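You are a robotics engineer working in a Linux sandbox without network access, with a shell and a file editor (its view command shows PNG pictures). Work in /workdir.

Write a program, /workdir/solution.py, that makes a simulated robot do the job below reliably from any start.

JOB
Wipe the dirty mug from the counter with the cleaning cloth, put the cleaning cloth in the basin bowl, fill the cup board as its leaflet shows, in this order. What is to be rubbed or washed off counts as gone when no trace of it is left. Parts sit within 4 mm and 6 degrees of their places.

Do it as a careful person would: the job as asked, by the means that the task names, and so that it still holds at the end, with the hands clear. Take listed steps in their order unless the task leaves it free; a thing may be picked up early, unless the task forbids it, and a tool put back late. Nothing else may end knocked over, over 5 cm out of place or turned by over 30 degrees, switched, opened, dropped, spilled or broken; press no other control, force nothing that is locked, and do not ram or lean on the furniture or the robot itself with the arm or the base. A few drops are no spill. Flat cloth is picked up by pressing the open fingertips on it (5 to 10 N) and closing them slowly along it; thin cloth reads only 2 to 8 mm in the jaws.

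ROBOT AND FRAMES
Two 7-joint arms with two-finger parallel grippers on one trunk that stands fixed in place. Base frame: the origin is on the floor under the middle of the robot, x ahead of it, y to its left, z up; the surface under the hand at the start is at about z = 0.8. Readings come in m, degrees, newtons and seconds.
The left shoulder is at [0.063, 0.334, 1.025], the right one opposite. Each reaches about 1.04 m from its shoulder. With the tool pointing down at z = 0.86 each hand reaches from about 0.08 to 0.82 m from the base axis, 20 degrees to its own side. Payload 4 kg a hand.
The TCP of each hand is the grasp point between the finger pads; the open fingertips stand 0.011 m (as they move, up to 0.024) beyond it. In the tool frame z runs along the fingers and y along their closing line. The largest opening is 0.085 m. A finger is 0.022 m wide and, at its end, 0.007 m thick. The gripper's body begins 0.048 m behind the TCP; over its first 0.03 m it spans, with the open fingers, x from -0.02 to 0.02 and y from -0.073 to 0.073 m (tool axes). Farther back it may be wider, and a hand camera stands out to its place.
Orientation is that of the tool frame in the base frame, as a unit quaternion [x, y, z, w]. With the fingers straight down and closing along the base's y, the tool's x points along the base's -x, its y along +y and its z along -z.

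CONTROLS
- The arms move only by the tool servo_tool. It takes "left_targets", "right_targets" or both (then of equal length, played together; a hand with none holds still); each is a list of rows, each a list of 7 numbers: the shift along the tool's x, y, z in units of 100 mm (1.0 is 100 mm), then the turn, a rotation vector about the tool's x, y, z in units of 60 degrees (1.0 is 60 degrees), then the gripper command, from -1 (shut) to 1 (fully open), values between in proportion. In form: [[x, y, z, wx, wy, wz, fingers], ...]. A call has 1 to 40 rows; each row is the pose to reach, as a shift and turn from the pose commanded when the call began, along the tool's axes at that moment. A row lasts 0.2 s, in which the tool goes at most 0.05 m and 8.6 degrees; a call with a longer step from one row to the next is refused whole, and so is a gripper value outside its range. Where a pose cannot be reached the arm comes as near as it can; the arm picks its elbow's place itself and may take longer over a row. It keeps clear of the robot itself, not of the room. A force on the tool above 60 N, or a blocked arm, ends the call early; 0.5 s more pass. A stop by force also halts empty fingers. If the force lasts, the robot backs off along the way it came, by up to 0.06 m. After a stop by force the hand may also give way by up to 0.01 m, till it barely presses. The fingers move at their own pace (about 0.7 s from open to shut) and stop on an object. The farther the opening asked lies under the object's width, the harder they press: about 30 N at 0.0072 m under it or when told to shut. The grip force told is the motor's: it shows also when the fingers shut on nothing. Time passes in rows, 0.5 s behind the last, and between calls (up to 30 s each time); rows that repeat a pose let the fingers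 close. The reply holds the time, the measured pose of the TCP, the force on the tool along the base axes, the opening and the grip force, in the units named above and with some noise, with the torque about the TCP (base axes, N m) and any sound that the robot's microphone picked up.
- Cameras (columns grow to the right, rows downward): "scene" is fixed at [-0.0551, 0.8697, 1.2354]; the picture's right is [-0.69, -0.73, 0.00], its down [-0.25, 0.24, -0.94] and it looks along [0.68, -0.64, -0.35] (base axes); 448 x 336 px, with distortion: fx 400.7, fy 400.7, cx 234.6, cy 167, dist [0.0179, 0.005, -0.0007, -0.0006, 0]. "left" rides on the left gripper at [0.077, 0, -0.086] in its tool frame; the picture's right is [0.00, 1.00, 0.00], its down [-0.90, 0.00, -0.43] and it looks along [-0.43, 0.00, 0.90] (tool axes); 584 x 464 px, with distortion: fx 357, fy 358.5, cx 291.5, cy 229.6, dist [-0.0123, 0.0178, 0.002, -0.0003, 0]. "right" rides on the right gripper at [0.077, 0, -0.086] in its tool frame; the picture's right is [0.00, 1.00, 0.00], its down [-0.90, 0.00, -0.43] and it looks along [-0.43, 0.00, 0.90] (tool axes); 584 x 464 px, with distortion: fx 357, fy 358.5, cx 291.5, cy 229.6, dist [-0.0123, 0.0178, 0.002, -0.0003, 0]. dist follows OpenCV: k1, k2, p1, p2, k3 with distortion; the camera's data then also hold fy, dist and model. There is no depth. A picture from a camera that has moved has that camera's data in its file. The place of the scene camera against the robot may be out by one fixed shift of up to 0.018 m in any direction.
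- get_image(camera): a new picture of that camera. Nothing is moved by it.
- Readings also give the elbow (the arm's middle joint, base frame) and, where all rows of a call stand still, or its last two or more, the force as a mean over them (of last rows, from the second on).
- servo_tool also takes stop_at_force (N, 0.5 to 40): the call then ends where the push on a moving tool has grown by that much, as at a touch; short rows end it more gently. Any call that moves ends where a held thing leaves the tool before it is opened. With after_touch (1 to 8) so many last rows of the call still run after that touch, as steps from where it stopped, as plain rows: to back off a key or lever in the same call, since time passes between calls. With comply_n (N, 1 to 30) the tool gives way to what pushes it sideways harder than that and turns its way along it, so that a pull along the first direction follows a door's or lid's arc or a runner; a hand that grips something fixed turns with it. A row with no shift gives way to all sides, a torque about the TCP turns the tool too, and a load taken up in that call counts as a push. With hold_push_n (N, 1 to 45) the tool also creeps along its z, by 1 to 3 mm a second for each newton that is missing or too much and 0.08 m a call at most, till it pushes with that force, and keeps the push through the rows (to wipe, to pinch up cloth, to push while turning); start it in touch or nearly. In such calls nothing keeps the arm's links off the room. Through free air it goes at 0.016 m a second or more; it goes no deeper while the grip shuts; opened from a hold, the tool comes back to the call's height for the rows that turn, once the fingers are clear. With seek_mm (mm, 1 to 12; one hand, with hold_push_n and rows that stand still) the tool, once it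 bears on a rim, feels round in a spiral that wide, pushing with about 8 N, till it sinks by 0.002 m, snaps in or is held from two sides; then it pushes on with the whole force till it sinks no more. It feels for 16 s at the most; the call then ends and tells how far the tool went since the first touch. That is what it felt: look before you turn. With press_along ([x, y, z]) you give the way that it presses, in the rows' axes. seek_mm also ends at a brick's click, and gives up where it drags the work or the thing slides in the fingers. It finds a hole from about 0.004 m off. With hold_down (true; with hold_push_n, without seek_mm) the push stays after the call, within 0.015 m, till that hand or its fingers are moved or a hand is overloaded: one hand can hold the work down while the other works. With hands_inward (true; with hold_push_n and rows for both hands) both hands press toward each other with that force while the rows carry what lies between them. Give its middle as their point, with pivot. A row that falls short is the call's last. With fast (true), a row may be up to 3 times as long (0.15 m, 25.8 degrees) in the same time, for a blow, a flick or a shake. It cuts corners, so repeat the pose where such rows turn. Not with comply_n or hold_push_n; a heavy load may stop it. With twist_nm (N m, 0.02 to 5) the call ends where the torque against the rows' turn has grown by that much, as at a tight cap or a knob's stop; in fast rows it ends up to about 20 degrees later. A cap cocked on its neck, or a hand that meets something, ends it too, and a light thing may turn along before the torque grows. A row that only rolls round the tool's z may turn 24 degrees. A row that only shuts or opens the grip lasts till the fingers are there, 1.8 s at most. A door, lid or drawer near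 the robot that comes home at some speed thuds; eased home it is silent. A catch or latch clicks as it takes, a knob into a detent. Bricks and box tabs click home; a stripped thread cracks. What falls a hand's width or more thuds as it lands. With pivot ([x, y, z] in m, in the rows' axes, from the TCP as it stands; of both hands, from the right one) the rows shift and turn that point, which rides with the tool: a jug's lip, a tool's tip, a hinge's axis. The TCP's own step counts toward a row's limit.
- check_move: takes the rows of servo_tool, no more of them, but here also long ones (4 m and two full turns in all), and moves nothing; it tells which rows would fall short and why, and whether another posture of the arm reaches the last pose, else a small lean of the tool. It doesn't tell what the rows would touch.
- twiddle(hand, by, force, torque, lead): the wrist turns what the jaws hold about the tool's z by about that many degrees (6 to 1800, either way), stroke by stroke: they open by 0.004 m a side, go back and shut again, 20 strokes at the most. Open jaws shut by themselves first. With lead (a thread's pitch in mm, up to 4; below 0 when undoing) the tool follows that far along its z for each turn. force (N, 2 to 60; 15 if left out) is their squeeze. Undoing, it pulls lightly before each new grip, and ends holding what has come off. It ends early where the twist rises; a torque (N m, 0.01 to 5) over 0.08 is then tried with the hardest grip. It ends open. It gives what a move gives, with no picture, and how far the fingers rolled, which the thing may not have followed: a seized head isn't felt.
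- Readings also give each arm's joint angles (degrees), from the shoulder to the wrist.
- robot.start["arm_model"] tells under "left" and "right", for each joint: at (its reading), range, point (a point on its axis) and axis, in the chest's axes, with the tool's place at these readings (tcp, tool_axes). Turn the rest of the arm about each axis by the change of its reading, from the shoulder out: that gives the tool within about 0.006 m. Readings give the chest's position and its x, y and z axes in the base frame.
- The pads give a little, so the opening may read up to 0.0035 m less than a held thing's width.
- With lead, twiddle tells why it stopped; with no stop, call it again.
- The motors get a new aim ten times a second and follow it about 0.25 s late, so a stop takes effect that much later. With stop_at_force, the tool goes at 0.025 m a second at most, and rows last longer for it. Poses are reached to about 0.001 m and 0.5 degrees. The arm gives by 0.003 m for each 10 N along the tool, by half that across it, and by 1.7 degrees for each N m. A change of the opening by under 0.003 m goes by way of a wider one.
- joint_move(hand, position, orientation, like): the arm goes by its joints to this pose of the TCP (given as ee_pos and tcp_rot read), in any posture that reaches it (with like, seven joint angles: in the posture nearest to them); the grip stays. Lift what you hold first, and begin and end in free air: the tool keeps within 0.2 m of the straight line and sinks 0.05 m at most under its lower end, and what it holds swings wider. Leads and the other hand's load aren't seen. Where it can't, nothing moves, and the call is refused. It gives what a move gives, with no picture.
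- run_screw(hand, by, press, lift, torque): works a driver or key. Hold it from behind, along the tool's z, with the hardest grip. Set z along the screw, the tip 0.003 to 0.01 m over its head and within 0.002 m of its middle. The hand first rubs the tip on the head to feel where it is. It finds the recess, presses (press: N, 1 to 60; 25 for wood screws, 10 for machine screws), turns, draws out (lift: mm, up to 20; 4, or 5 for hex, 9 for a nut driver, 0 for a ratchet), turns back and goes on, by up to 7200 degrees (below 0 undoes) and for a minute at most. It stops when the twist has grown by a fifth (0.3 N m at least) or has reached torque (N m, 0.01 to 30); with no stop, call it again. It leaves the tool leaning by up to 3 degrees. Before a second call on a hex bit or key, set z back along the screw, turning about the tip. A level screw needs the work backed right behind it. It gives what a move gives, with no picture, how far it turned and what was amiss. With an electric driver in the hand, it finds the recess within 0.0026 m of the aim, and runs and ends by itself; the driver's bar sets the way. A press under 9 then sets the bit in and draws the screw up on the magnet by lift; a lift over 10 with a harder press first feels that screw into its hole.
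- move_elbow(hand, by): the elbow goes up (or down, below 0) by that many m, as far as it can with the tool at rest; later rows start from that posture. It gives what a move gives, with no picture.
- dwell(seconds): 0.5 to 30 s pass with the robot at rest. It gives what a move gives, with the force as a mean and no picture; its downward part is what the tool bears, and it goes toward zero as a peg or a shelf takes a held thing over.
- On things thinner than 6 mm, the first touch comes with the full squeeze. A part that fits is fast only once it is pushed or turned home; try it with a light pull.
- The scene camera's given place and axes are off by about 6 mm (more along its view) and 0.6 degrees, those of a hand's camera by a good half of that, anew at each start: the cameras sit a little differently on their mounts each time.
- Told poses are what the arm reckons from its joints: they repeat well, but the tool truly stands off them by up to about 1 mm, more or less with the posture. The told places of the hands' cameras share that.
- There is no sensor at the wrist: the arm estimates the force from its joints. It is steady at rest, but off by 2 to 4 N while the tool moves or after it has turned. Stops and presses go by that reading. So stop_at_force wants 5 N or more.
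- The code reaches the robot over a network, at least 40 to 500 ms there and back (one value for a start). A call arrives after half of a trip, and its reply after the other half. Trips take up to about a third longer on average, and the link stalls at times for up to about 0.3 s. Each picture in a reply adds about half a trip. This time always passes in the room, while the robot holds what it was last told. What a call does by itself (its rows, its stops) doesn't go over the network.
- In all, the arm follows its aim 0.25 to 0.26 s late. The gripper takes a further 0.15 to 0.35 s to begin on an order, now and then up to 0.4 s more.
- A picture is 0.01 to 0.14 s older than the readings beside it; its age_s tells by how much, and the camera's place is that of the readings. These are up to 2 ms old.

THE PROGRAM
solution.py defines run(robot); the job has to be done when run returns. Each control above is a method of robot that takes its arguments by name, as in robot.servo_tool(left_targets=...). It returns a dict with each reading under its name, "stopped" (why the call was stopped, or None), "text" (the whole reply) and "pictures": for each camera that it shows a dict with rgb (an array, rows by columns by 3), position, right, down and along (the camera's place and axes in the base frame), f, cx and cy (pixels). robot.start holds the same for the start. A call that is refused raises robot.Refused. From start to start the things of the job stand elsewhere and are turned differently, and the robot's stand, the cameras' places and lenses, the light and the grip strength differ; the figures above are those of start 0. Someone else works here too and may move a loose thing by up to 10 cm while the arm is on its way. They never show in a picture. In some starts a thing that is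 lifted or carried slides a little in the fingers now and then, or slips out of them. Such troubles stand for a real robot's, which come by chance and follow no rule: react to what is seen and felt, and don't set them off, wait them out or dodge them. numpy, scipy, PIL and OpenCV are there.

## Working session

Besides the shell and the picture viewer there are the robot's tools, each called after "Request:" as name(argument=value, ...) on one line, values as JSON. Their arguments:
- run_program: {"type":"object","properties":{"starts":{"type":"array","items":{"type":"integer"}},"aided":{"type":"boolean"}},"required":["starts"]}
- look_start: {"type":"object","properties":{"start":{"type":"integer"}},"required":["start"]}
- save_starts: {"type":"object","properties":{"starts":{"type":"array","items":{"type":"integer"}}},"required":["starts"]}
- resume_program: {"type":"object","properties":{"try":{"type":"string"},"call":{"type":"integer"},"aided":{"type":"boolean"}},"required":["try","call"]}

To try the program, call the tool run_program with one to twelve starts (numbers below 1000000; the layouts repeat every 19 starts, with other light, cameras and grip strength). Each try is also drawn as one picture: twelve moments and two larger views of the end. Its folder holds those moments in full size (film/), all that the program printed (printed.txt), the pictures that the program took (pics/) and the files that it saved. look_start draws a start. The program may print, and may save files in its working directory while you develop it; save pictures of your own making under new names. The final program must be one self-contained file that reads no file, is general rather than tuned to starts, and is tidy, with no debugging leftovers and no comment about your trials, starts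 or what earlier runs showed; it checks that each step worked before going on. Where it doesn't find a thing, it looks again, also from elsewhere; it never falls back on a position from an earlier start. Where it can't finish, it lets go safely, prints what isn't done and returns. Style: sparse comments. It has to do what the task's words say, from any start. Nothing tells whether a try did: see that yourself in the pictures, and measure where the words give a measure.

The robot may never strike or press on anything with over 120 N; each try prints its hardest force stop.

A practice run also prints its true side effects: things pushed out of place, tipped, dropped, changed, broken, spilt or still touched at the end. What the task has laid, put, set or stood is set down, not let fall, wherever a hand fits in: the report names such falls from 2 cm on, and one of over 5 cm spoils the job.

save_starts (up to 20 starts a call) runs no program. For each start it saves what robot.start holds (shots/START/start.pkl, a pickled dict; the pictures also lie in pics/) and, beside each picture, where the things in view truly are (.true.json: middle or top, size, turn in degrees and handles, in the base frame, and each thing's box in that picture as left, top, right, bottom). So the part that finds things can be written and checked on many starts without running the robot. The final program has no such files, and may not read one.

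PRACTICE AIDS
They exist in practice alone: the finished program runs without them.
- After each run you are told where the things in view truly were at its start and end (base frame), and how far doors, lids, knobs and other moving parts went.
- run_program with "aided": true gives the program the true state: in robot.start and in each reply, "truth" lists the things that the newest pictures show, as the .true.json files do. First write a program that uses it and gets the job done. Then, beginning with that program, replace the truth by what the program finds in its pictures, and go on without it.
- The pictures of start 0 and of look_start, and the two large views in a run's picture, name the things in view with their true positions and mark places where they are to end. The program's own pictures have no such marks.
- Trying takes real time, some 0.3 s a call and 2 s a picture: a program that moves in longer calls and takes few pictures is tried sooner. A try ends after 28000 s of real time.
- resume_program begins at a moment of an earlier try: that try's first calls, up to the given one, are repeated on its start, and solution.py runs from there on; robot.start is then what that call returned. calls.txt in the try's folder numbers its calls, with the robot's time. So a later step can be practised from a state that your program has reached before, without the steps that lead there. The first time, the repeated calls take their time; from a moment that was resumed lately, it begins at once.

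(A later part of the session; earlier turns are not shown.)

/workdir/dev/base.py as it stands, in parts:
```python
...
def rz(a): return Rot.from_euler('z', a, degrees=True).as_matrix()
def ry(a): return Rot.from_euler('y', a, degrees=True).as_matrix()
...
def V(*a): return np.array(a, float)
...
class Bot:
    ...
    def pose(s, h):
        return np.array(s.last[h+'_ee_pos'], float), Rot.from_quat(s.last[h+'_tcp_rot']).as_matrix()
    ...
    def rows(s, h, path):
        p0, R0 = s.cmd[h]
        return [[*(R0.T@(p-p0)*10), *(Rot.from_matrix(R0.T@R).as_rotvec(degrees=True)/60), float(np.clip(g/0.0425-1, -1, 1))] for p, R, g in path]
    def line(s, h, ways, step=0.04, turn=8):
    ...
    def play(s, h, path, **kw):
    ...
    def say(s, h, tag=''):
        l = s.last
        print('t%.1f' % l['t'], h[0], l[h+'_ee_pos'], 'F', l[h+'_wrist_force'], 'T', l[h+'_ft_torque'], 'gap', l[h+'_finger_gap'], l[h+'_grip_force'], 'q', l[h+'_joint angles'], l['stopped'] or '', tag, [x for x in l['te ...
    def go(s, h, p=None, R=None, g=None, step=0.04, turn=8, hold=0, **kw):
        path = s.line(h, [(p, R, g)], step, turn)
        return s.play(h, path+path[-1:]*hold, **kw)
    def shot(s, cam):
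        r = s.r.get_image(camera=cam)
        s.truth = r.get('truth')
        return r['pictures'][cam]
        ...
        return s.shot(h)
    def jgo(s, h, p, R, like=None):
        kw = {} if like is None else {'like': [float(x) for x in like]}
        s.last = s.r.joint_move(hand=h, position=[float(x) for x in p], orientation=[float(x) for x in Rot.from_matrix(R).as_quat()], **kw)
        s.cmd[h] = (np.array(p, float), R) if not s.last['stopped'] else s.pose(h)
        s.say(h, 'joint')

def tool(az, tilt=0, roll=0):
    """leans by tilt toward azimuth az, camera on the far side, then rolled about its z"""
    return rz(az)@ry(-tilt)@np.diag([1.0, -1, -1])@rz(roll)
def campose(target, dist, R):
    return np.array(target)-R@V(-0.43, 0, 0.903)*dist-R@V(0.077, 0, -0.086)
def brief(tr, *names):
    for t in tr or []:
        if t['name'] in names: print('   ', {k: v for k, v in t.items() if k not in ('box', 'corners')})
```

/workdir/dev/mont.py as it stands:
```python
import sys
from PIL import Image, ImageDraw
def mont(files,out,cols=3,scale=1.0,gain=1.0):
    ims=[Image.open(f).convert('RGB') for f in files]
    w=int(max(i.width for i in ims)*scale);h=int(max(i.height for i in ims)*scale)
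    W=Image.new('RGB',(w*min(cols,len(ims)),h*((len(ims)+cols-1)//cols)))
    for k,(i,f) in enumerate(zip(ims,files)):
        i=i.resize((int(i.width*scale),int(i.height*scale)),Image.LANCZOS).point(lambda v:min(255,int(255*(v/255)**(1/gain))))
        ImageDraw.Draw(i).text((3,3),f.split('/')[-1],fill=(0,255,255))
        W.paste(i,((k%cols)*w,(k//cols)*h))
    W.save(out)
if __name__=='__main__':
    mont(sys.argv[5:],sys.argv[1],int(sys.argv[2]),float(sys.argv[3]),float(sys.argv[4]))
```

Request:
run_program(starts=[1,3,4,14], aided=true)

```text
start 1: the program ran to its end; ended at 41 s after 21 calls; force stops 0; side effects: none; picture: runs/006_start1/film.png
truly, at the start (base frame, m): cleaning cloth middle [0.835, -0.382, 0.815], its own corners [[0.778, -0.374, 0.822], [0.862, -0.396, 0.834], [0.896, -0.313, 0.804], [0.815, -0.307, 0.813]], 41% lying open; mug middle [0.451, -0.193, 0.844], turned -113.0 degrees; basin bowl top [0.945, 0.0, 0.828], turned -90.0 degrees; cup board middle [0.756, 0.372, 0.81], turned -86.0 degrees; steel coaster middle [0.461, 0.173, 0.812], turned -6.0 degrees; mug middle [0.464, -0.024, 0.844], turned -102.0 degrees; steel coaster middle [0.472, 0.286, 0.812], turned -6.0 degrees; steel coaster middle [0.484, 0.399, 0.812], turned -6.0 degrees; clear glass middle [0.569, -0.436, 0.843], turned 90.0 degrees; steel coaster middle [0.495, 0.513, 0.812], turned -6.0 degrees; smoked glass middle [0.619, -0.319, 0.844], turned 9.0 degrees
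truly, at the end (base frame, m): cleaning cloth middle [0.835, -0.382, 0.815], its own corners [[0.778, -0.374, 0.822], [0.862, -0.396, 0.834], [0.896, -0.313, 0.804], [0.815, -0.307, 0.813]], 41% lying open; mug middle [0.451, -0.193, 0.844], turned -113.0 degrees; cup board middle [0.756, 0.372, 0.81], turned -86.0 degrees; steel coaster middle [0.461, 0.173, 0.812], turned -6.0 degrees; mug middle [0.464, -0.024, 0.844], turned -102.0 degrees; steel coaster middle [0.472, 0.286, 0.812], turned -6.0 degrees; steel coaster middle [0.484, 0.399, 0.812], turned -6.0 degrees; clear glass middle [0.569, -0.436, 0.843], turned 90.0 degrees; steel coaster middle [0.495, 0.513, 0.812], turned -6.0 degrees; smoked glass middle [0.619, -0.319, 0.844], turned 9.0 degrees; towel middle [0.747, -0.014, 0.841], its own corners [[0.659, 0.173, 0.809], [0.619, -0.188, 0.809], [0.856, -0.195, 0.834], [0.856, 0.169, 0.832]], 45% lying open; long tray middle [0.478, 0.343, 0.804], turned -96.0 degrees
truly, parts that move: top left vanity drawer slides from 0 (shut) to 465 (open) mm: 0 at the start, 0 to 0 on the way, 0 at the end

start 3: the program ran to its end; ended at 41 s after 21 calls; force stops 0; side effects: none; picture: runs/006_start3/film.png
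truly, at the start (base frame, m): cleaning cloth middle [0.685, -0.332, 0.815], its own corners [[0.628, -0.324, 0.822], [0.712, -0.346, 0.834], [0.745, -0.263, 0.804], [0.665, -0.257, 0.813]], 41% lying open; mug middle [0.375, -0.209, 0.844], turned 12.0 degrees; basin bowl top [0.795, 0.05, 0.828], turned -90.0 degrees; cup board middle [0.587, 0.433, 0.81], turned 93.0 degrees; steel coaster middle [0.352, 0.225, 0.812], turned 36.0 degrees; mug middle [0.39, -0.007, 0.844], turned -128.0 degrees; steel coaster middle [0.328, 0.345, 0.812], turned 5.0 degrees; steel coaster middle [0.317, 0.458, 0.812], turned 5.0 degrees; clear glass middle [0.325, -0.41, 0.843], turned -85.0 degrees; steel coaster middle [0.306, 0.572, 0.812], turned 5.0 degrees; smoked glass middle [0.439, -0.417, 0.844], turned 35.0 degrees; towel middle [0.597, 0.036, 0.841], its own corners [[0.509, 0.223, 0.809], [0.469, -0.138, 0.809], [0.706, -0.145, 0.834], [0.706, 0.219, 0.832]], 45% lying open
truly, at the end (base frame, m): cleaning cloth middle [0.685, -0.332, 0.815], its own corners [[0.628, -0.324, 0.822], [0.712, -0.346, 0.834], [0.745, -0.263, 0.804], [0.665, -0.257, 0.813]], 41% lying open; mug middle [0.375, -0.209, 0.844], turned 12.0 degrees; basin bowl top [0.795, 0.05, 0.828], turned -90.0 degrees; cup board middle [0.587, 0.433, 0.81], turned 93.0 degrees; steel coaster middle [0.352, 0.225, 0.812], turned 36.0 degrees; mug middle [0.39, -0.007, 0.844], turned -128.0 degrees; steel coaster middle [0.328, 0.345, 0.812], turned 5.0 degrees; steel coaster middle [0.317, 0.458, 0.812], turned 5.0 degrees; clear glass middle [0.325, -0.41, 0.843], turned -85.0 degrees; steel coaster middle [0.306, 0.572, 0.812], turned 5.0 degrees; smoked glass middle [0.439, -0.417, 0.844],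 turned 35.0 degrees; towel middle [0.597, 0.036, 0.841], its own corners [[0.509, 0.223, 0.809], [0.469, -0.138, 0.809], [0.706, -0.145, 0.834], [0.706, 0.219, 0.832]], 45% lying open; top right vanity drawer middle [0.45, -0.404, 0.678], slid to 0.0 (shut 0.0, open 0.465); long tray middle [0.322, 0.402, 0.804], turned -85.0 degrees
truly, parts that move: dish soap pump slides from 0 (shut) to 14 (open) mm: -0 at the start, -0 to -0 on the way, -0 at the end; tap lever turns from 0 (shut) to 24 (open) degrees: -0 at the start, -0 to -0 on the way, -0 at the end; tap heat collar turns from -45 (shut) to 45 (open) degrees: -33 at the start, -33 to -33 on the way, -33 at the end; top right vanity drawer slides from 0 (shut) to 465 (open) mm: 0 at the start, 0 to 0 on the way, 0 at the end; second right vanity drawer slides from 0 (shut) to 465 (open) mm: 0 at the start, 0 to 0 on the way, 0 at the end; pop-up plug slides from 0 (shut) to 11 (open) mm: -0 at the start, -0 to -0 on the way, -0 at the end; top left vanity drawer slides from 0 (shut) to 465 (open) mm: 0 at the start, 0 to 0 on the way, 0 at the end

start 4: the program ran to its end; ended at 44 s after 21 calls; force stops 0; side effects: none; picture: runs/006_start4/film.png
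truly, at the start (base frame, m): cleaning cloth middle [0.785, -0.482, 0.815], its own corners [[0.728, -0.474, 0.822], [0.812, -0.496, 0.834], [0.845, -0.413, 0.804], [0.765, -0.407, 0.813]], 41% lying open; mug middle [0.503, -0.315, 0.844], turned -96.0 degrees; basin bowl top [0.895, -0.1, 0.828], turned -90.0 degrees; cup board middle [0.72, 0.269, 0.81], turned -87.0 degrees; steel coaster middle [0.398, 0.042, 0.812], turned -1.0 degrees; mug middle [0.477, -0.145, 0.844], turned -114.0 degrees; steel coaster middle [0.4, 0.156, 0.812], turned -1.0 degrees; steel coaster middle [0.402, 0.27, 0.812], turned -1.0 degrees; clear glass middle [0.364, -0.584, 0.843], turned 132.0 degrees; steel coaster middle [0.401, 0.397, 0.812], turned -107.0 degrees; smoked glass middle [0.579, -0.476, 0.844], turned 67.0 degrees; long tray middle [0.401, 0.214, 0.804], turned -91.0 degrees; towel middle [0.697, -0.114, 0.841], its own corners [[0.609, 0.073, 0.809], [0.569, -0.288, 0.809], [0.806, -0.295, 0.834], [0.806, 0.069, 0.832]], 45% lying open
truly, at the end (base frame, m): cleaning cloth middle [0.785, -0.482, 0.815], its own corners [[0.728, -0.474, 0.822], [0.812, -0.496, 0.834], [0.845, -0.413, 0.804], [0.765, -0.407, 0.813]], 41% lying open; mug middle [0.503, -0.315, 0.844], turned -96.0 degrees; basin bowl top [0.895, -0.1, 0.828], turned -90.0 degrees; cup board middle [0.72, 0.269, 0.81], turned -87.0 degrees; steel coaster middle [0.398, 0.042, 0.812], turned -1.0 degrees; mug middle [0.477, -0.145, 0.844], turned -114.0 degrees; steel coaster middle [0.4, 0.156, 0.812], turned -1.0 degrees; steel coaster middle [0.402, 0.27, 0.812], turned -1.0 degrees; clear glass middle [0.364, -0.584, 0.843], turned 132.0 degrees; steel coaster middle [0.401, 0.397, 0.812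], turned -107.0 degrees; smoked glass middle [0.579, -0.476, 0.844], turned 67.0 degrees; towel middle [0.697, -0.114, 0.841], its own corners [[0.609, 0.073, 0.809], [0.569, -0.288, 0.809], [0.806, -0.295, 0.834], [0.806, 0.069, 0.832]], 45% lying open; long tray middle [0.401, 0.214, 0.804], turned -91.0 degrees
truly, parts that move: tap lever turns from 0 (shut) to 24 (open) degrees: -0 at the start, -0 to -0 on the way, -0 at the end; pop-up plug slides from 0 (shut) to 11 (open) mm: -0 at the start, -0 to -0 on the way, -0 at the end; tap heat collar turns from -45 (shut) to 45 (open) degrees: -33 at the start, -33 to -33 on the way, -33 at the end; top right vanity drawer slides from 0 (shut) to 465 (open) mm: 0 at the start, 0 to 0 on the way, 0 at the end; second right vanity drawer slides from 0 (shut) to 465 (open) mm: 0 at the start, 0 to 0 on the way, 0 at the end; dish soap pump slides from 0 (shut) to 14 (open) mm: -0 at the start, -0 to -0 on the way, -0 at the end; top left vanity drawer slides from 0 (shut) to 465 (open) mm: 0 at the start, 0 to 0 on the way, 0 at the end

start 14: the program ran to its end; ended at 39 s after 21 calls; force stops 0; side effects: none; picture: runs/006_start14/film.png
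truly, at the start (base frame, m): cleaning cloth middle [0.735, -0.382, 0.815], its own corners [[0.678, -0.374, 0.822], [0.762, -0.396, 0.834], [0.796, -0.313, 0.804], [0.715, -0.307, 0.813]], 41% lying open; mug middle [0.347, -0.206, 0.844], turned -172.0 degrees; basin bowl top [0.845, 0.0, 0.828], turned -90.0 degrees; cup board middle [0.682, 0.381, 0.81], turned -87.0 degrees; steel coaster middle [0.468, -0.017, 0.808], turned 172.0 degrees; mug middle [0.306, -0.03, 0.844], turned -137.0 degrees; steel coaster middle [0.436, 0.201, 0.812], turned -142.0 degrees; steel coaster middle [0.432, 0.416, 0.812], turned -1.0 degrees; clear glass middle [0.341, -0.379, 0.843], turned 141.0 degrees; steel coaster middle [0.433, 0.53, 0.812], turned -1.0 degrees; smoked glass middle [0.513, -0.289, 0.844], turned -87.0 degrees; towel middle [0.647, -0.014, 0.841], its own corners [[0.559, 0.173, 0.809], [0.519, -0.188, 0.809], [0.756, -0.195, 0.834], [0.756, 0.169, 0.832]], 45% lying open
truly, at the end (base frame, m): cleaning cloth middle [0.735, -0.382, 0.815], its own corners [[0.678, -0.374, 0.822], [0.762, -0.396, 0.834], [0.796, -0.313, 0.804], [0.715, -0.307, 0.813]], 41% lying open; mug middle [0.347, -0.206, 0.844], turned -172.0 degrees; basin bowl top [0.845, 0.0, 0.828], turned -90.0 degrees; cup board middle [0.682, 0.381, 0.81], turned -87.0 degrees; steel coaster middle [0.468, -0.017, 0.808], turned 172.0 degrees; mug middle [0.306, -0.03, 0.844], turned -137.0 degrees; steel coaster middle [0.436, 0.201, 0.812], turned -142.0 degrees; steel coaster middle [0.432, 0.416, 0.812], turned -1.0 degrees; clear glass middle [0.341, -0.379, 0.843], turned 141.0 degrees; steel coaster middle [0.433, 0.53, 0.812], turned -1.0 degrees; smoked glass middle [0.513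, -0.289, 0.844], turned -87.0 degrees; towel middle [0.647, -0.014, 0.841], its own corners [[0.559, 0.173, 0.809], [0.519, -0.188, 0.809], [0.756, -0.195, 0.834], [0.756, 0.169, 0.832]], 45% lying open; long tray middle [0.431, 0.359, 0.804], turned -91.0 degrees; top right vanity drawer middle [0.5, -0.454, 0.678], slid to 0.0 (shut 0.0, open 0.465)
truly, parts that move: tap lever turns from 0 (shut) to 24 (open) degrees: -0 at the start, -0 to -0 on the way, -0 at the end; tap heat collar turns from -45 (shut) to 45 (open) degrees: -33 at the start, -33 to -33 on the way, -33 at the end; pop-up plug slides from 0 (shut) to 11 (open) mm: -0 at the start, -0 to -0 on the way, -0 at the end; top right vanity drawer slides from 0 (shut) to 465 (open) mm: 0 at the start, 0 to 0 on the way, 0 at the end; top left vanity drawer slides from 0 (shut) to 465 (open) mm: 0 at the start, 0 to 0 on the way, 0 at the end
```

```bash
cd /workdir; ls -l --time-style=full-iso runs/*/film.png runs/*/log.pkl
```

```text
-rw-r--r-- 1 agent agent  1076982 1970-01-01 00:00:00.000000000 +0000 runs/003_start0/film.png
-rw-r--r-- 1 agent agent   874058 1970-01-01 00:00:00.000000000 +0000 runs/004_start16/film.png
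-rw-r--r-- 1 agent agent   874033 1970-01-01 00:00:00.000000000 +0000 runs/005_start16/film.png
-rw-r--r-- 1 agent agent   992248 1970-01-01 00:00:00.000000000 +0000 runs/006_start1/film.png
-rw-r--r-- 1 agent agent 10237368 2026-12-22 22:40:34.509866434 +0000 runs/006_start1/log.pkl
-rw-r--r-- 1 agent agent  1015618 1970-01-01 00:00:00.000000000 +0000 runs/006_start14/film.png
-rw-r--r-- 1 agent agent 10242383 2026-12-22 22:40:36.025866498 +0000 runs/006_start14/log.pkl
-rw-r--r-- 1 agent agent   997569 1970-01-01 00:00:00.000000000 +0000 runs/006_start3/film.png
-rw-r--r-- 1 agent agent 10242280 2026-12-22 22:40:51.709867160 +0000 runs/006_start3/log.pkl
-rw-r--r-- 1 agent agent  1015849 1970-01-01 00:00:00.000000000 +0000 runs/006_start4/film.png
-rw-r--r-- 1 agent agent 10240881 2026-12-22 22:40:52.901867210 +0000 runs/006_start4/log.pkl
```

```bash
cd /workdir; cat runs/006*/printed.txt | cut -c1-300; python3 dev/mont.py /tmp/m1.png 3 1 1.2 $(ls runs/006_start3/pics/*.png | grep -v 000_ | head -9)
```

```text
(no output)
```

View /tmp/m1.png

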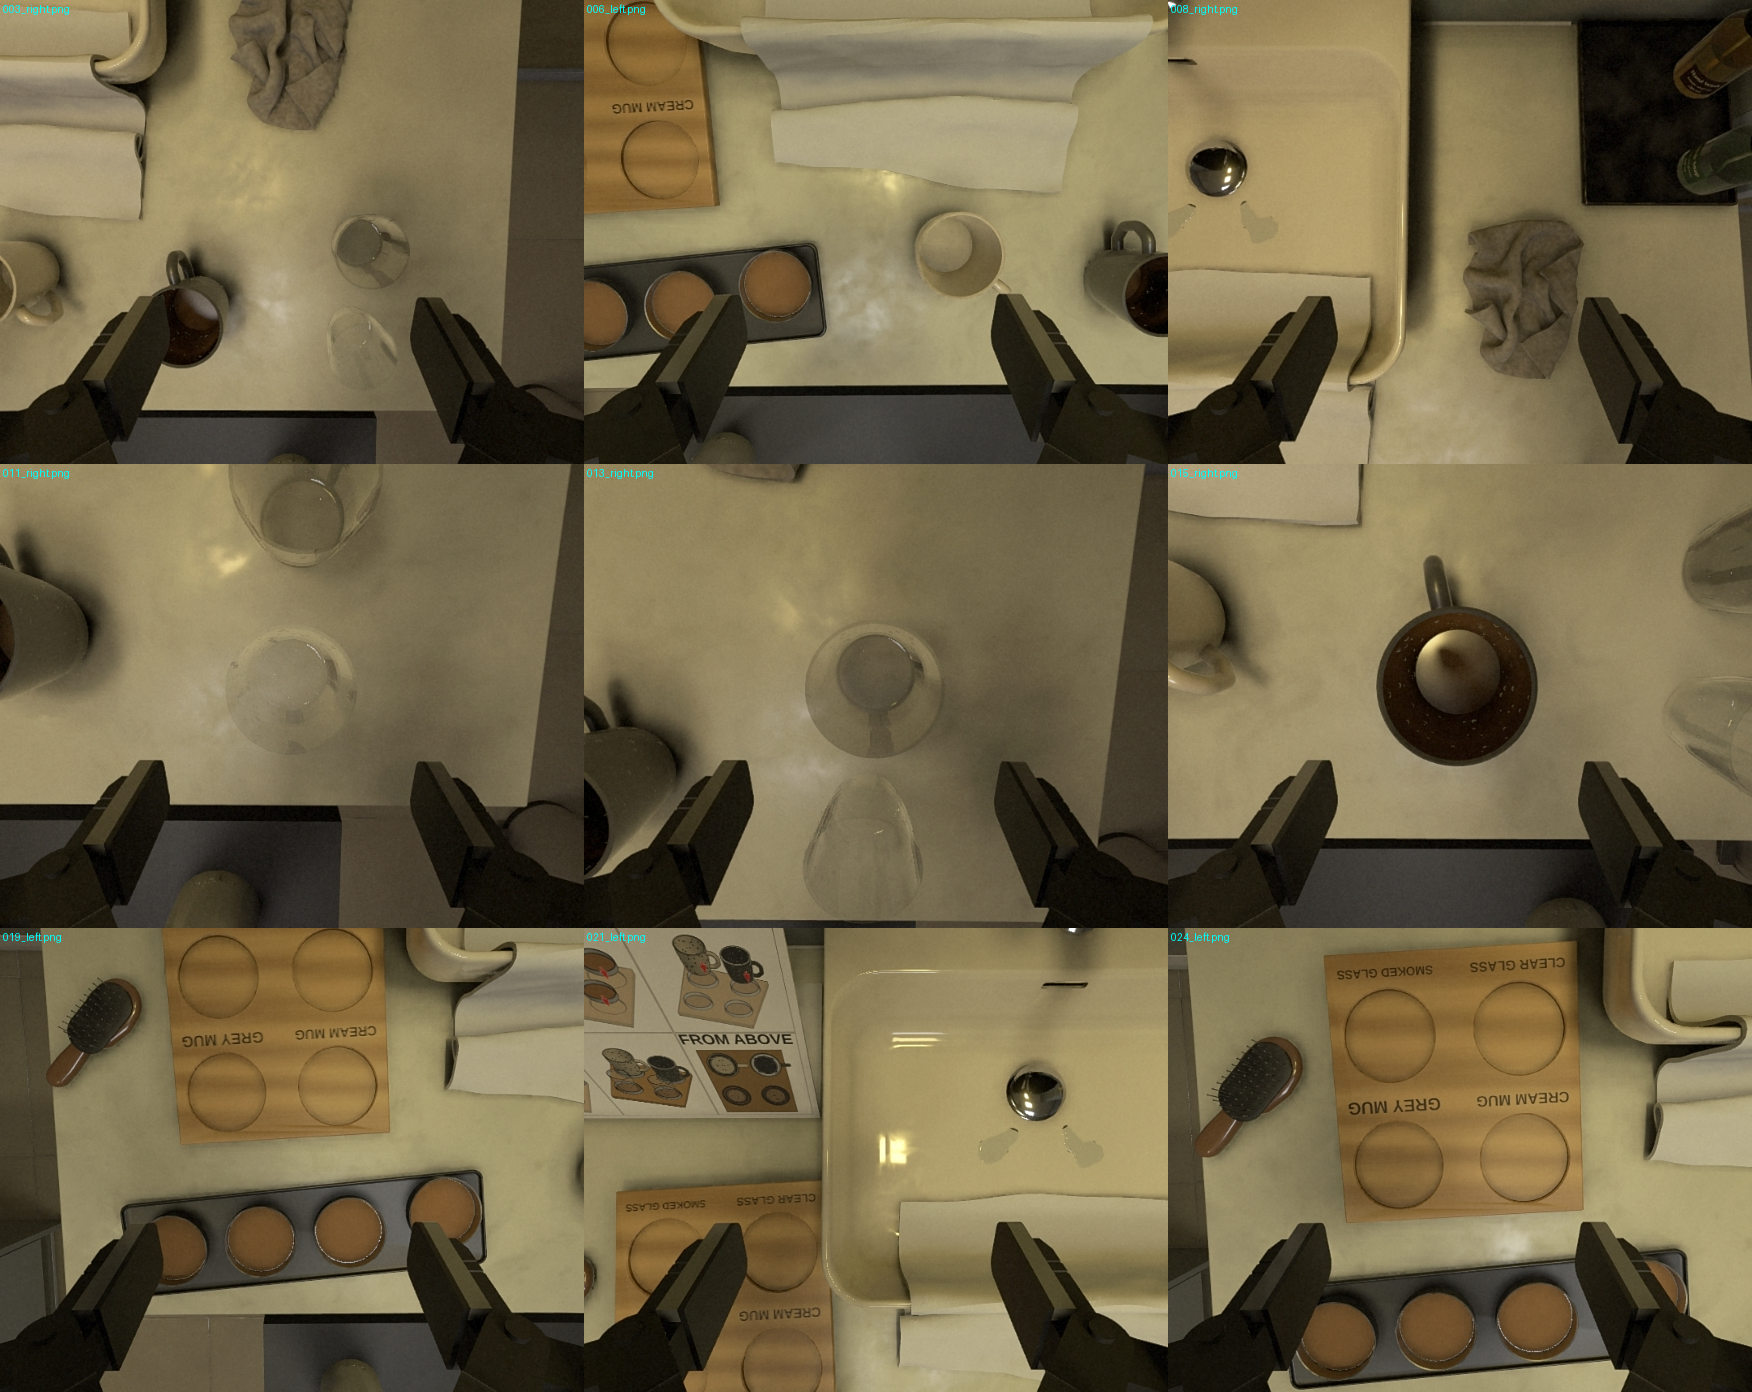

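```bash
cd /workdir; cat dev/base.py > solution.py; cat >> solution.py <<'E'

def run(robot):
    b = Bot(robot)
    u = rz(107)@V(1,0,0)
    c = V(0.352,-0.321,0.8)-u*0.019
    Rl = tool(107-180, 60)
    hp = c+u*0.072+V(0,0,0.055)
    b.jgo('left', V(0.42,0.0,1.12), tool(-60,15), [45,10,0,90,0,60,0])
    b.go('left', hp+u*0.07+V(0,0,0.06), tool(107-180,70))
    b.go('right', c+V(0,0,0.25), tool(0), step=0.03, hold=3)
    b.shot('left'); brief(b.truth,'cleaning cloth')
    b.go('left', hp-Rl[:,2]*0.05, Rl, g=0.04)
    b.go('left', hp, Rl, step=0.02)
    b.go('left', g=0); b.shot('left'); brief(b.truth,'cleaning cloth','mug')
    b.shot('right')
    for z in (0.17,0.11,0.06,0.03):
        b.go('right', c+V(0,0,z), step=0.01, stop_at_force=15); b.shot('right'); b.shot('left'); brief(b.truth,'cleaning cloth')
        if b.last['stopped']: break
E
```

```text
(no output)
```

Request:
resume_program(try="004_start16", call=12, aided=true)

```text
start 16: the program ran to its end; ended at 78 s after 21 calls; force stops 0; side effects: dark mug is still touched; grey cloth is still touched; picture: runs/007_start16/film.png
truly, at the start (base frame, m): cleaning cloth middle [0.785, -0.382, 0.815], its own corners [[0.728, -0.374, 0.822], [0.812, -0.396, 0.834], [0.845, -0.313, 0.804], [0.765, -0.307, 0.813]], 41% lying open; mug middle [0.352, -0.321, 0.844], turned 107.0 degrees; basin bowl top [0.895, 0.0, 0.828], turned -90.0 degrees; cup board middle [0.701, 0.37, 0.81], turned -83.0 degrees; steel coaster middle [0.414, 0.12, 0.812], turned -5.0 degrees; mug middle [0.48, -0.046, 0.844], turned -97.0 degrees; steel coaster middle [0.424, 0.233, 0.812], turned -5.0 degrees; steel coaster middle [0.434, 0.347, 0.812], turned -5.0 degrees; clear glass middle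 [0.56, -0.449, 0.843], turned 137.0 degrees; steel coaster middle [0.444, 0.46, 0.812], turned -5.0 degrees; smoked glass middle [0.579, -0.288, 0.844], turned -178.0 degrees; towel middle [0.697, -0.014, 0.841], its own corners [[0.609, 0.173, 0.809], [0.569, -0.188, 0.809], [0.806, -0.195, 0.834], [0.806, 0.169, 0.832]], 45% lying open; long tray middle [0.429, 0.29, 0.804], turned -95.0 degrees
truly, at the end (base frame, m): cleaning cloth middle [0.354, -0.336, 0.862], its own corners [[0.338, -0.347, 0.914], [0.382, -0.341, 0.857], [0.356, -0.282, 0.873], [0.334, -0.275, 0.884]], 16% lying open; mug middle [0.353, -0.321, 0.844], turned 107.0 degrees; basin bowl top [0.895, 0.0, 0.828], turned -90.0 degrees; cup board middle [0.701, 0.37, 0.81], turned -83.0 degrees; steel coaster middle [0.414, 0.12, 0.812], turned -5.0 degrees; mug middle [0.48, -0.046, 0.844], turned -97.0 degrees; steel coaster middle [0.424, 0.233, 0.812], turned -5.0 degrees; steel coaster middle [0.434, 0.347, 0.812], turned -5.0 degrees; clear glass middle [0.56, -0.449, 0.843], turned 137.0 degrees; steel coaster middle [0.444, 0.46, 0.812], turned -5.0 degrees; smoked glass middle [0.579, -0.288, 0.844], turned -178.0 degrees; top right vanity drawer middle [0.55, -0.454, 0.678], slid to 0.0 (shut 0.0, open 0.465); second right vanity drawer middle [0.55, -0.454, 0.547], slid to 0.0 (shut 0.0, open 0.465); towel middle [0.697, -0.014, 0.841], its own corners [[0.609, 0.173, 0.809], [0.569, -0.188, 0.809], [0.806, -0.195, 0.834], [0.806, 0.169, 0.832]], 45% lying open
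truly, parts that move: dish soap pump slides from 0 (shut) to 14 (open) mm: -0 at the start, -0 to -0 on the way, -0 at the end; top right vanity drawer slides from 0 (shut) to 465 (open) mm: 0 at the start, 0 to 0 on the way, 0 at the end; hand wash pump slides from 0 (shut) to 14 (open) mm: -0 at the start, -0 to -0 on the way, -0 at the end; second right vanity drawer slides from 0 (shut) to 465 (open) mm: 0 at the start, 0 to 0 on the way, 0 at the end
3, 0.07] gap 0.0399 0.1 q [32.0, 56.9, -41.5, 115.3, -7.7, -41.5, 42.1]  off 0.0004 
t60.6 l [0.3365, -0.2703, 0.8554] F [-2.8, 3.1, -0.5] T [-0.18, -0.19, 0.07] gap 0.0124 25.0 q [32.0, 56.9, -41.6, 115.4, -7.7, -41.5, 42.0]  off 0.0004 
    {'name': 'cleaning cloth', 'centre': [0.35, -0.34, 1.0], 'top_z': 1.052, 'own_corners': [[0.277, -0.377, 0.975], [0.385, -0.346, 1.044], [0.37, -0.283, 0.933], [0.3, -0.301, 0.953]], 'lies_open': 0.22}
    {'name': 'mug', 'centre': [0.353, -0.321, 0.844], 'size': [0.128, 0.09, 0.087], 'yaw': 107.0, 'tilt': 0, 'foot_top_z': [0.8, 0.887]}
    {'name': 'mug', 'centre': [0.48, -0.046, 0.844], 'size': [0.13, 0.092, 0.088], 'yaw': -97.0, 'tilt': 0, 'foot_top_z': [0.8, 0.888]}
t65.9 r [0.3571, -0.3407, 0.9704] F [1.0, -0.5, 2.8] T [0.07, 0.22, 0.04] gap 0.0128 24.9 q [-55.9, 10.1, -60.3, 116.2, 10.0, 59.2, -8.9]  off 0.0016 
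    {'name': 'cleaning cloth', 'centre': [0.35, -0.34, 0.921], 'top_z': 0.972, 'own_corners': [[0.275, -0.38, 0.897], [0.385, -0.346, 0.964], [0.367, -0.274, 0.867], [0.299, -0.301, 0.873]], 'lies_open': 0.22}
t70.3 r [0.357, -0.3401, 0.91] F [-3.4, -1.4, 0.7] T [0.17, -0.4, -0.05] gap 0.0128 24.9 q [-47.0, 17.4, -54.3, 123.1, 18.8, 48.1, -18.6]  off 0.0011 
    {'name': 'cleaning cloth', 'centre': [0.349, -0.339, 0.882], 'top_z': 0.917, 'own_corners': [[0.274, -0.368, 0.873], [0.382, -0.341, 0.905], [0.35, -0.286, 0.866], [0.322, -0.298, 0.842]], 'lies_open': 0.22}
t74.4 r [0.3574, -0.3399, 0.8621] F [2.1, 1.4, 6.0] T [-0.31, 0.24, 0.04] gap 0.0124 24.7 q [-40.0, 23.7, -48.2, 127.6, 27.7, 39.4, -27.4]  off 0.0022 
    {'name': 'cleaning cloth', 'centre': [0.353, -0.336, 0.863], 'top_z': 0.927, 'own_corners': [[0.338, -0.347, 0.915], [0.382, -0.341, 0.857], [0.355, -0.283, 0.872], [0.333, -0.276, 0.884]], 'lies_open': 0.17}
t77.0 r [0.3579, -0.3401, 0.8619] F [-2.8, -1.3, 3.3] T [0.1, -0.39, -0.03] gap 0.0124 25.1 q [-39.6, 23.6, -47.8, 127.7, 27.8, 39.1, -27.5] stopped in row 2 (right hand): the force on the tool changed by as much as was asked; the commanded pose now lies on the row's line, as far along as the tool got off 0.0319 ["stopped in row 2 (right hand): the force on the tool changed by as much as was asked; the commanded pose now lies on the row's line, as far along as the tool got"]
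    {'name': 'cleaning cloth', 'centre': [0.354, -0.336, 0.862], 'top_z': 0.926, 'own_corners': [[0.338, -0.347, 0.914], [0.382, -0.341, 0.857], [0.356, -0.282, 0.873], [0.334, -0.275, 0.883]], 'lies_open': 0.16}
```

```bash
cd /workdir; d=$(ls -d runs/* | tail -1); python3 dev/mont.py /tmp/m1.png 4 0.75 1.4 $(ls $d/pics/*.png | grep -v 000_)
```

```text
(no output)
```

View /tmp/m1.png

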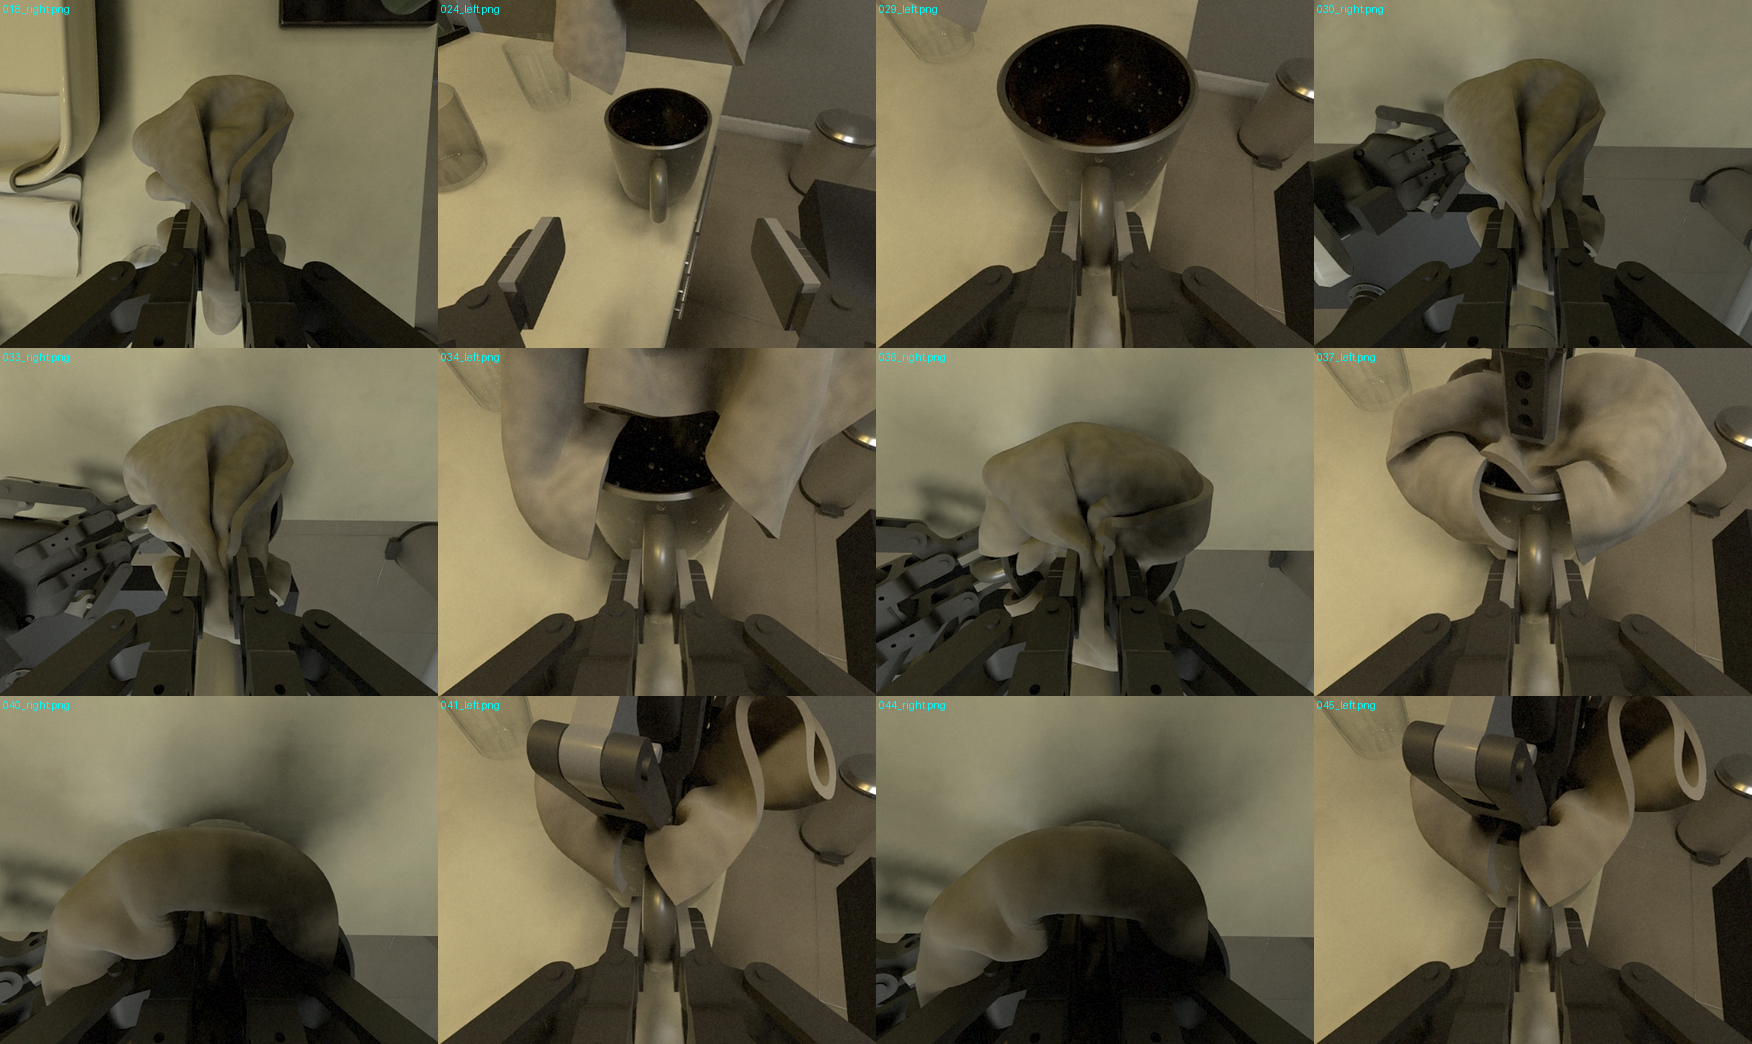

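```bash
cd /workdir; rm -rf /tmp/var; mkdir -p /tmp/var; chmod 777 /tmp/var; python3 - <<'E'
s=open('dev/base.py').read()
s=s.replace("    def jgo(s","""    def both(s, L, Rr, **kw):
        n = max(len(L), len(Rr)); P = {'left': L+L[-1:]*(n-len(L)), 'right': Rr+Rr[-1:]*(n-len(Rr))}
        for k in range(0, n, 40):
            s.last = s.r.servo_tool(**{h+'_targets': s.rows(h, P[h][k:k+40]) for h in P}, **kw)
            for h in P:
                e = P[h][k:k+40][-1]; s.g[h] = e[2]
                s.cmd[h] = s.pose(h) if s.last['stopped'] or np.linalg.norm(s.pose(h)[0]-e[0]) > 0.01 else e[:2]
                s.say(h)
    def jgo(s""")
open('dev/base.py','w').write(s)
E
cat dev/base.py > solution.py; cat >> solution.py <<'E'

import os, time
def run(robot):
    var = None
    for k in range(12):
        try: os.mkdir(f'/tmp/var/{k}'); var = k; break
        except FileExistsError: pass
        except Exception as e: print(e); var = int(robot.start['pictures']['scene']['rgb'].sum()) % 8; break
    print('VARIANT', var); t0 = time.time()
    b = Bot(robot)
    u = rz(107)@V(1,0,0)
    c = V(0.352,-0.321,0.8)-u*0.019
    cl = V(0.785,-0.382,0.8)
    Z = V(0,0,1)
    R = tool(0, 20)
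    Rl = tool(107-180, 65)
    hp = c+u*0.073+V(0,0,0.052)
    b.jgo('right', (0.6,-0.45,1.1), R, [10,20,0,80,0,60,0])
    b.jgo('left', V(0.42,0.0,1.12), tool(-60,15), [45,10,0,90,0,60,0])
    Rt = tool(107-180, 25); top = campose(c+Z*0.087, 0.135, Rt)
    Ro = tool(107-180, 50); obl = campose(c+Z*0.07, 0.17, Ro)
    b.both(b.line('left', [(top+Z*0.05,Rt,None),(top,Rt,None),(top,Rt,None)]), b.line('right', [(cl+V(-0.03,0,0.15),R,None),(cl+Z*0.07,R,None)]))
    b.shot('left')
    b.go('left', obl, Ro, hold=1); b.shot('left')
    print('wall', time.time()-t0)
    def hold(): return b.line('left', [(hp-Rl[:,2]*0.04+Z*0.06, Rl, 0.04), (hp-Rl[:,2]*0.04, Rl, 0.04), (hp, Rl, 0.04), (hp, Rl, 0.04), (hp, Rl, 0)], step=0.03)
    gz = 0.045 if var == 4 else 0.032
    b.both(hold(), b.line('right', [(cl+Z*gz,R,None),(None,None,None),(None,None,0)], step=0.01))
    over = c+Z*0.24
    R0 = tool(0)
    b.play('right', b.line('right', [(cl+V(-0.06,0,0.25),R,None),(over,R0,None)], step=0.045))
    def sweep(z, off, a0, a1, stepdeg=8.4, tilt=0, sync=True):
        n = int(np.ceil(abs(a1-a0)/stepdeg)); out = []
        for a in np.linspace(a0, a1, n+1):
            d = rz(a)@V(1,0,0)
            Rr = rz(a)@ry(-tilt)@(R0 if sync else rz(-a)@R0)
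            out.append((c+Z*z+d*off, Rr, None))
        return out
    def do(ways, turn=8.5, **kw): b.play('right', b.line('right', ways, step=0.012, turn=turn), **kw)
    for rnd in range(2):
        b.go('right', c+Z*0.12, R0, step=0.03)
        if var in (0, 4):
            do([(c+Z*0.062, R0, None)])
            do(sweep(0.062,0,0,150,22), turn=23)
            for k in range(1+rnd):
                do(sweep(0.062,0,150,0,22), turn=23); do(sweep(0.062,0,0,-150,22), turn=23); b.shot('left')
                do(sweep(0.062,0,-150,0,22), turn=23); do(sweep(0.062,0,0,150,22), turn=23)
            do(sweep(0.062,0,150,0,22), turn=23)
        elif var == 1:
            r = (0.012, 0.018)[rnd]
            do([(c+Z*0.075, R0, None)]); do(sweep(0.075,r,0,360,20,sync=False)); b.shot('left'); do(sweep(0.075,r,0,450,20,sync=False))
        elif var == 2:
            r = (0.012, 0.018)[rnd]
            do([(c+Z*0.07, R0, None)]); do(sweep(0.07,r,0,150)); b.shot('left'); do(sweep(0.07,r,150,0)); do(sweep(0.07,r,0,-150)); do(sweep(0.07,-r,-150,0))
        elif var == 3:
            r, tl = ((0.010, 15), (0.014, 20))[rnd]
            do([(c+Z*0.07, R0, None)]); do(sweep(0.07,r,0,360,20,tl,sync=False)); b.shot('left'); do(sweep(0.07,r,0,450,20,tl,sync=False))
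        elif var == 5:
            g = (0.035, 0.048)[rnd]
            do([(c+Z*0.062, R0, None)]); do([(c+Z*0.075, R0, None), (None,None,g)])
            do(sweep(0.075,0,0,150,22), turn=23); b.shot('left')
            do(sweep(0.075,0,150,0,22), turn=23); do(sweep(0.075,0,0,-150,22), turn=23); do(sweep(0.075,0,-150,0,22), turn=23)
            do([(c+Z*0.07, R0, None), (None,None,0)])
        elif var == 6:
            r = (0.02, 0.024)[rnd]
            do([(c+Z*0.062, R0, None)]); do([(c+Z*0.08, R0, None)]); do(sweep(0.08,r,0,360,20,sync=False)); b.shot('left'); do(sweep(0.08,r,0,450,20,sync=False))
        elif var == 7:
            do([(c+Z*0.062, R0, None)])
            if rnd: do(sweep(0.062,0,0,90,22), turn=23); do(sweep(0.062,0,90,0,22), turn=23)
        b.play('right', b.line('right', [(c+Z*0.085,R0,None),(c+Z*0.25,R0,None),(V(0.5,-0.55,1.08),R0,None)], step=0.04))
        b.play('left', b.line('left', [(None,None,0.05),(hp-Rl[:,2]*0.03+Z*0.06,Rl,0.085),(obl,Ro,None),(obl,Ro,None)])); b.shot('left')
        b.go('left', top, Rt, hold=1); b.shot('left'); brief(b.truth,'mug')
        print('wall', time.time()-t0)
        if rnd == 0: b.both(hold(), b.line('right', [(over,R0,None)], step=0.02))
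    print(' '*1800, 'VARIANT', var)
E
```

```text
(no output)
```

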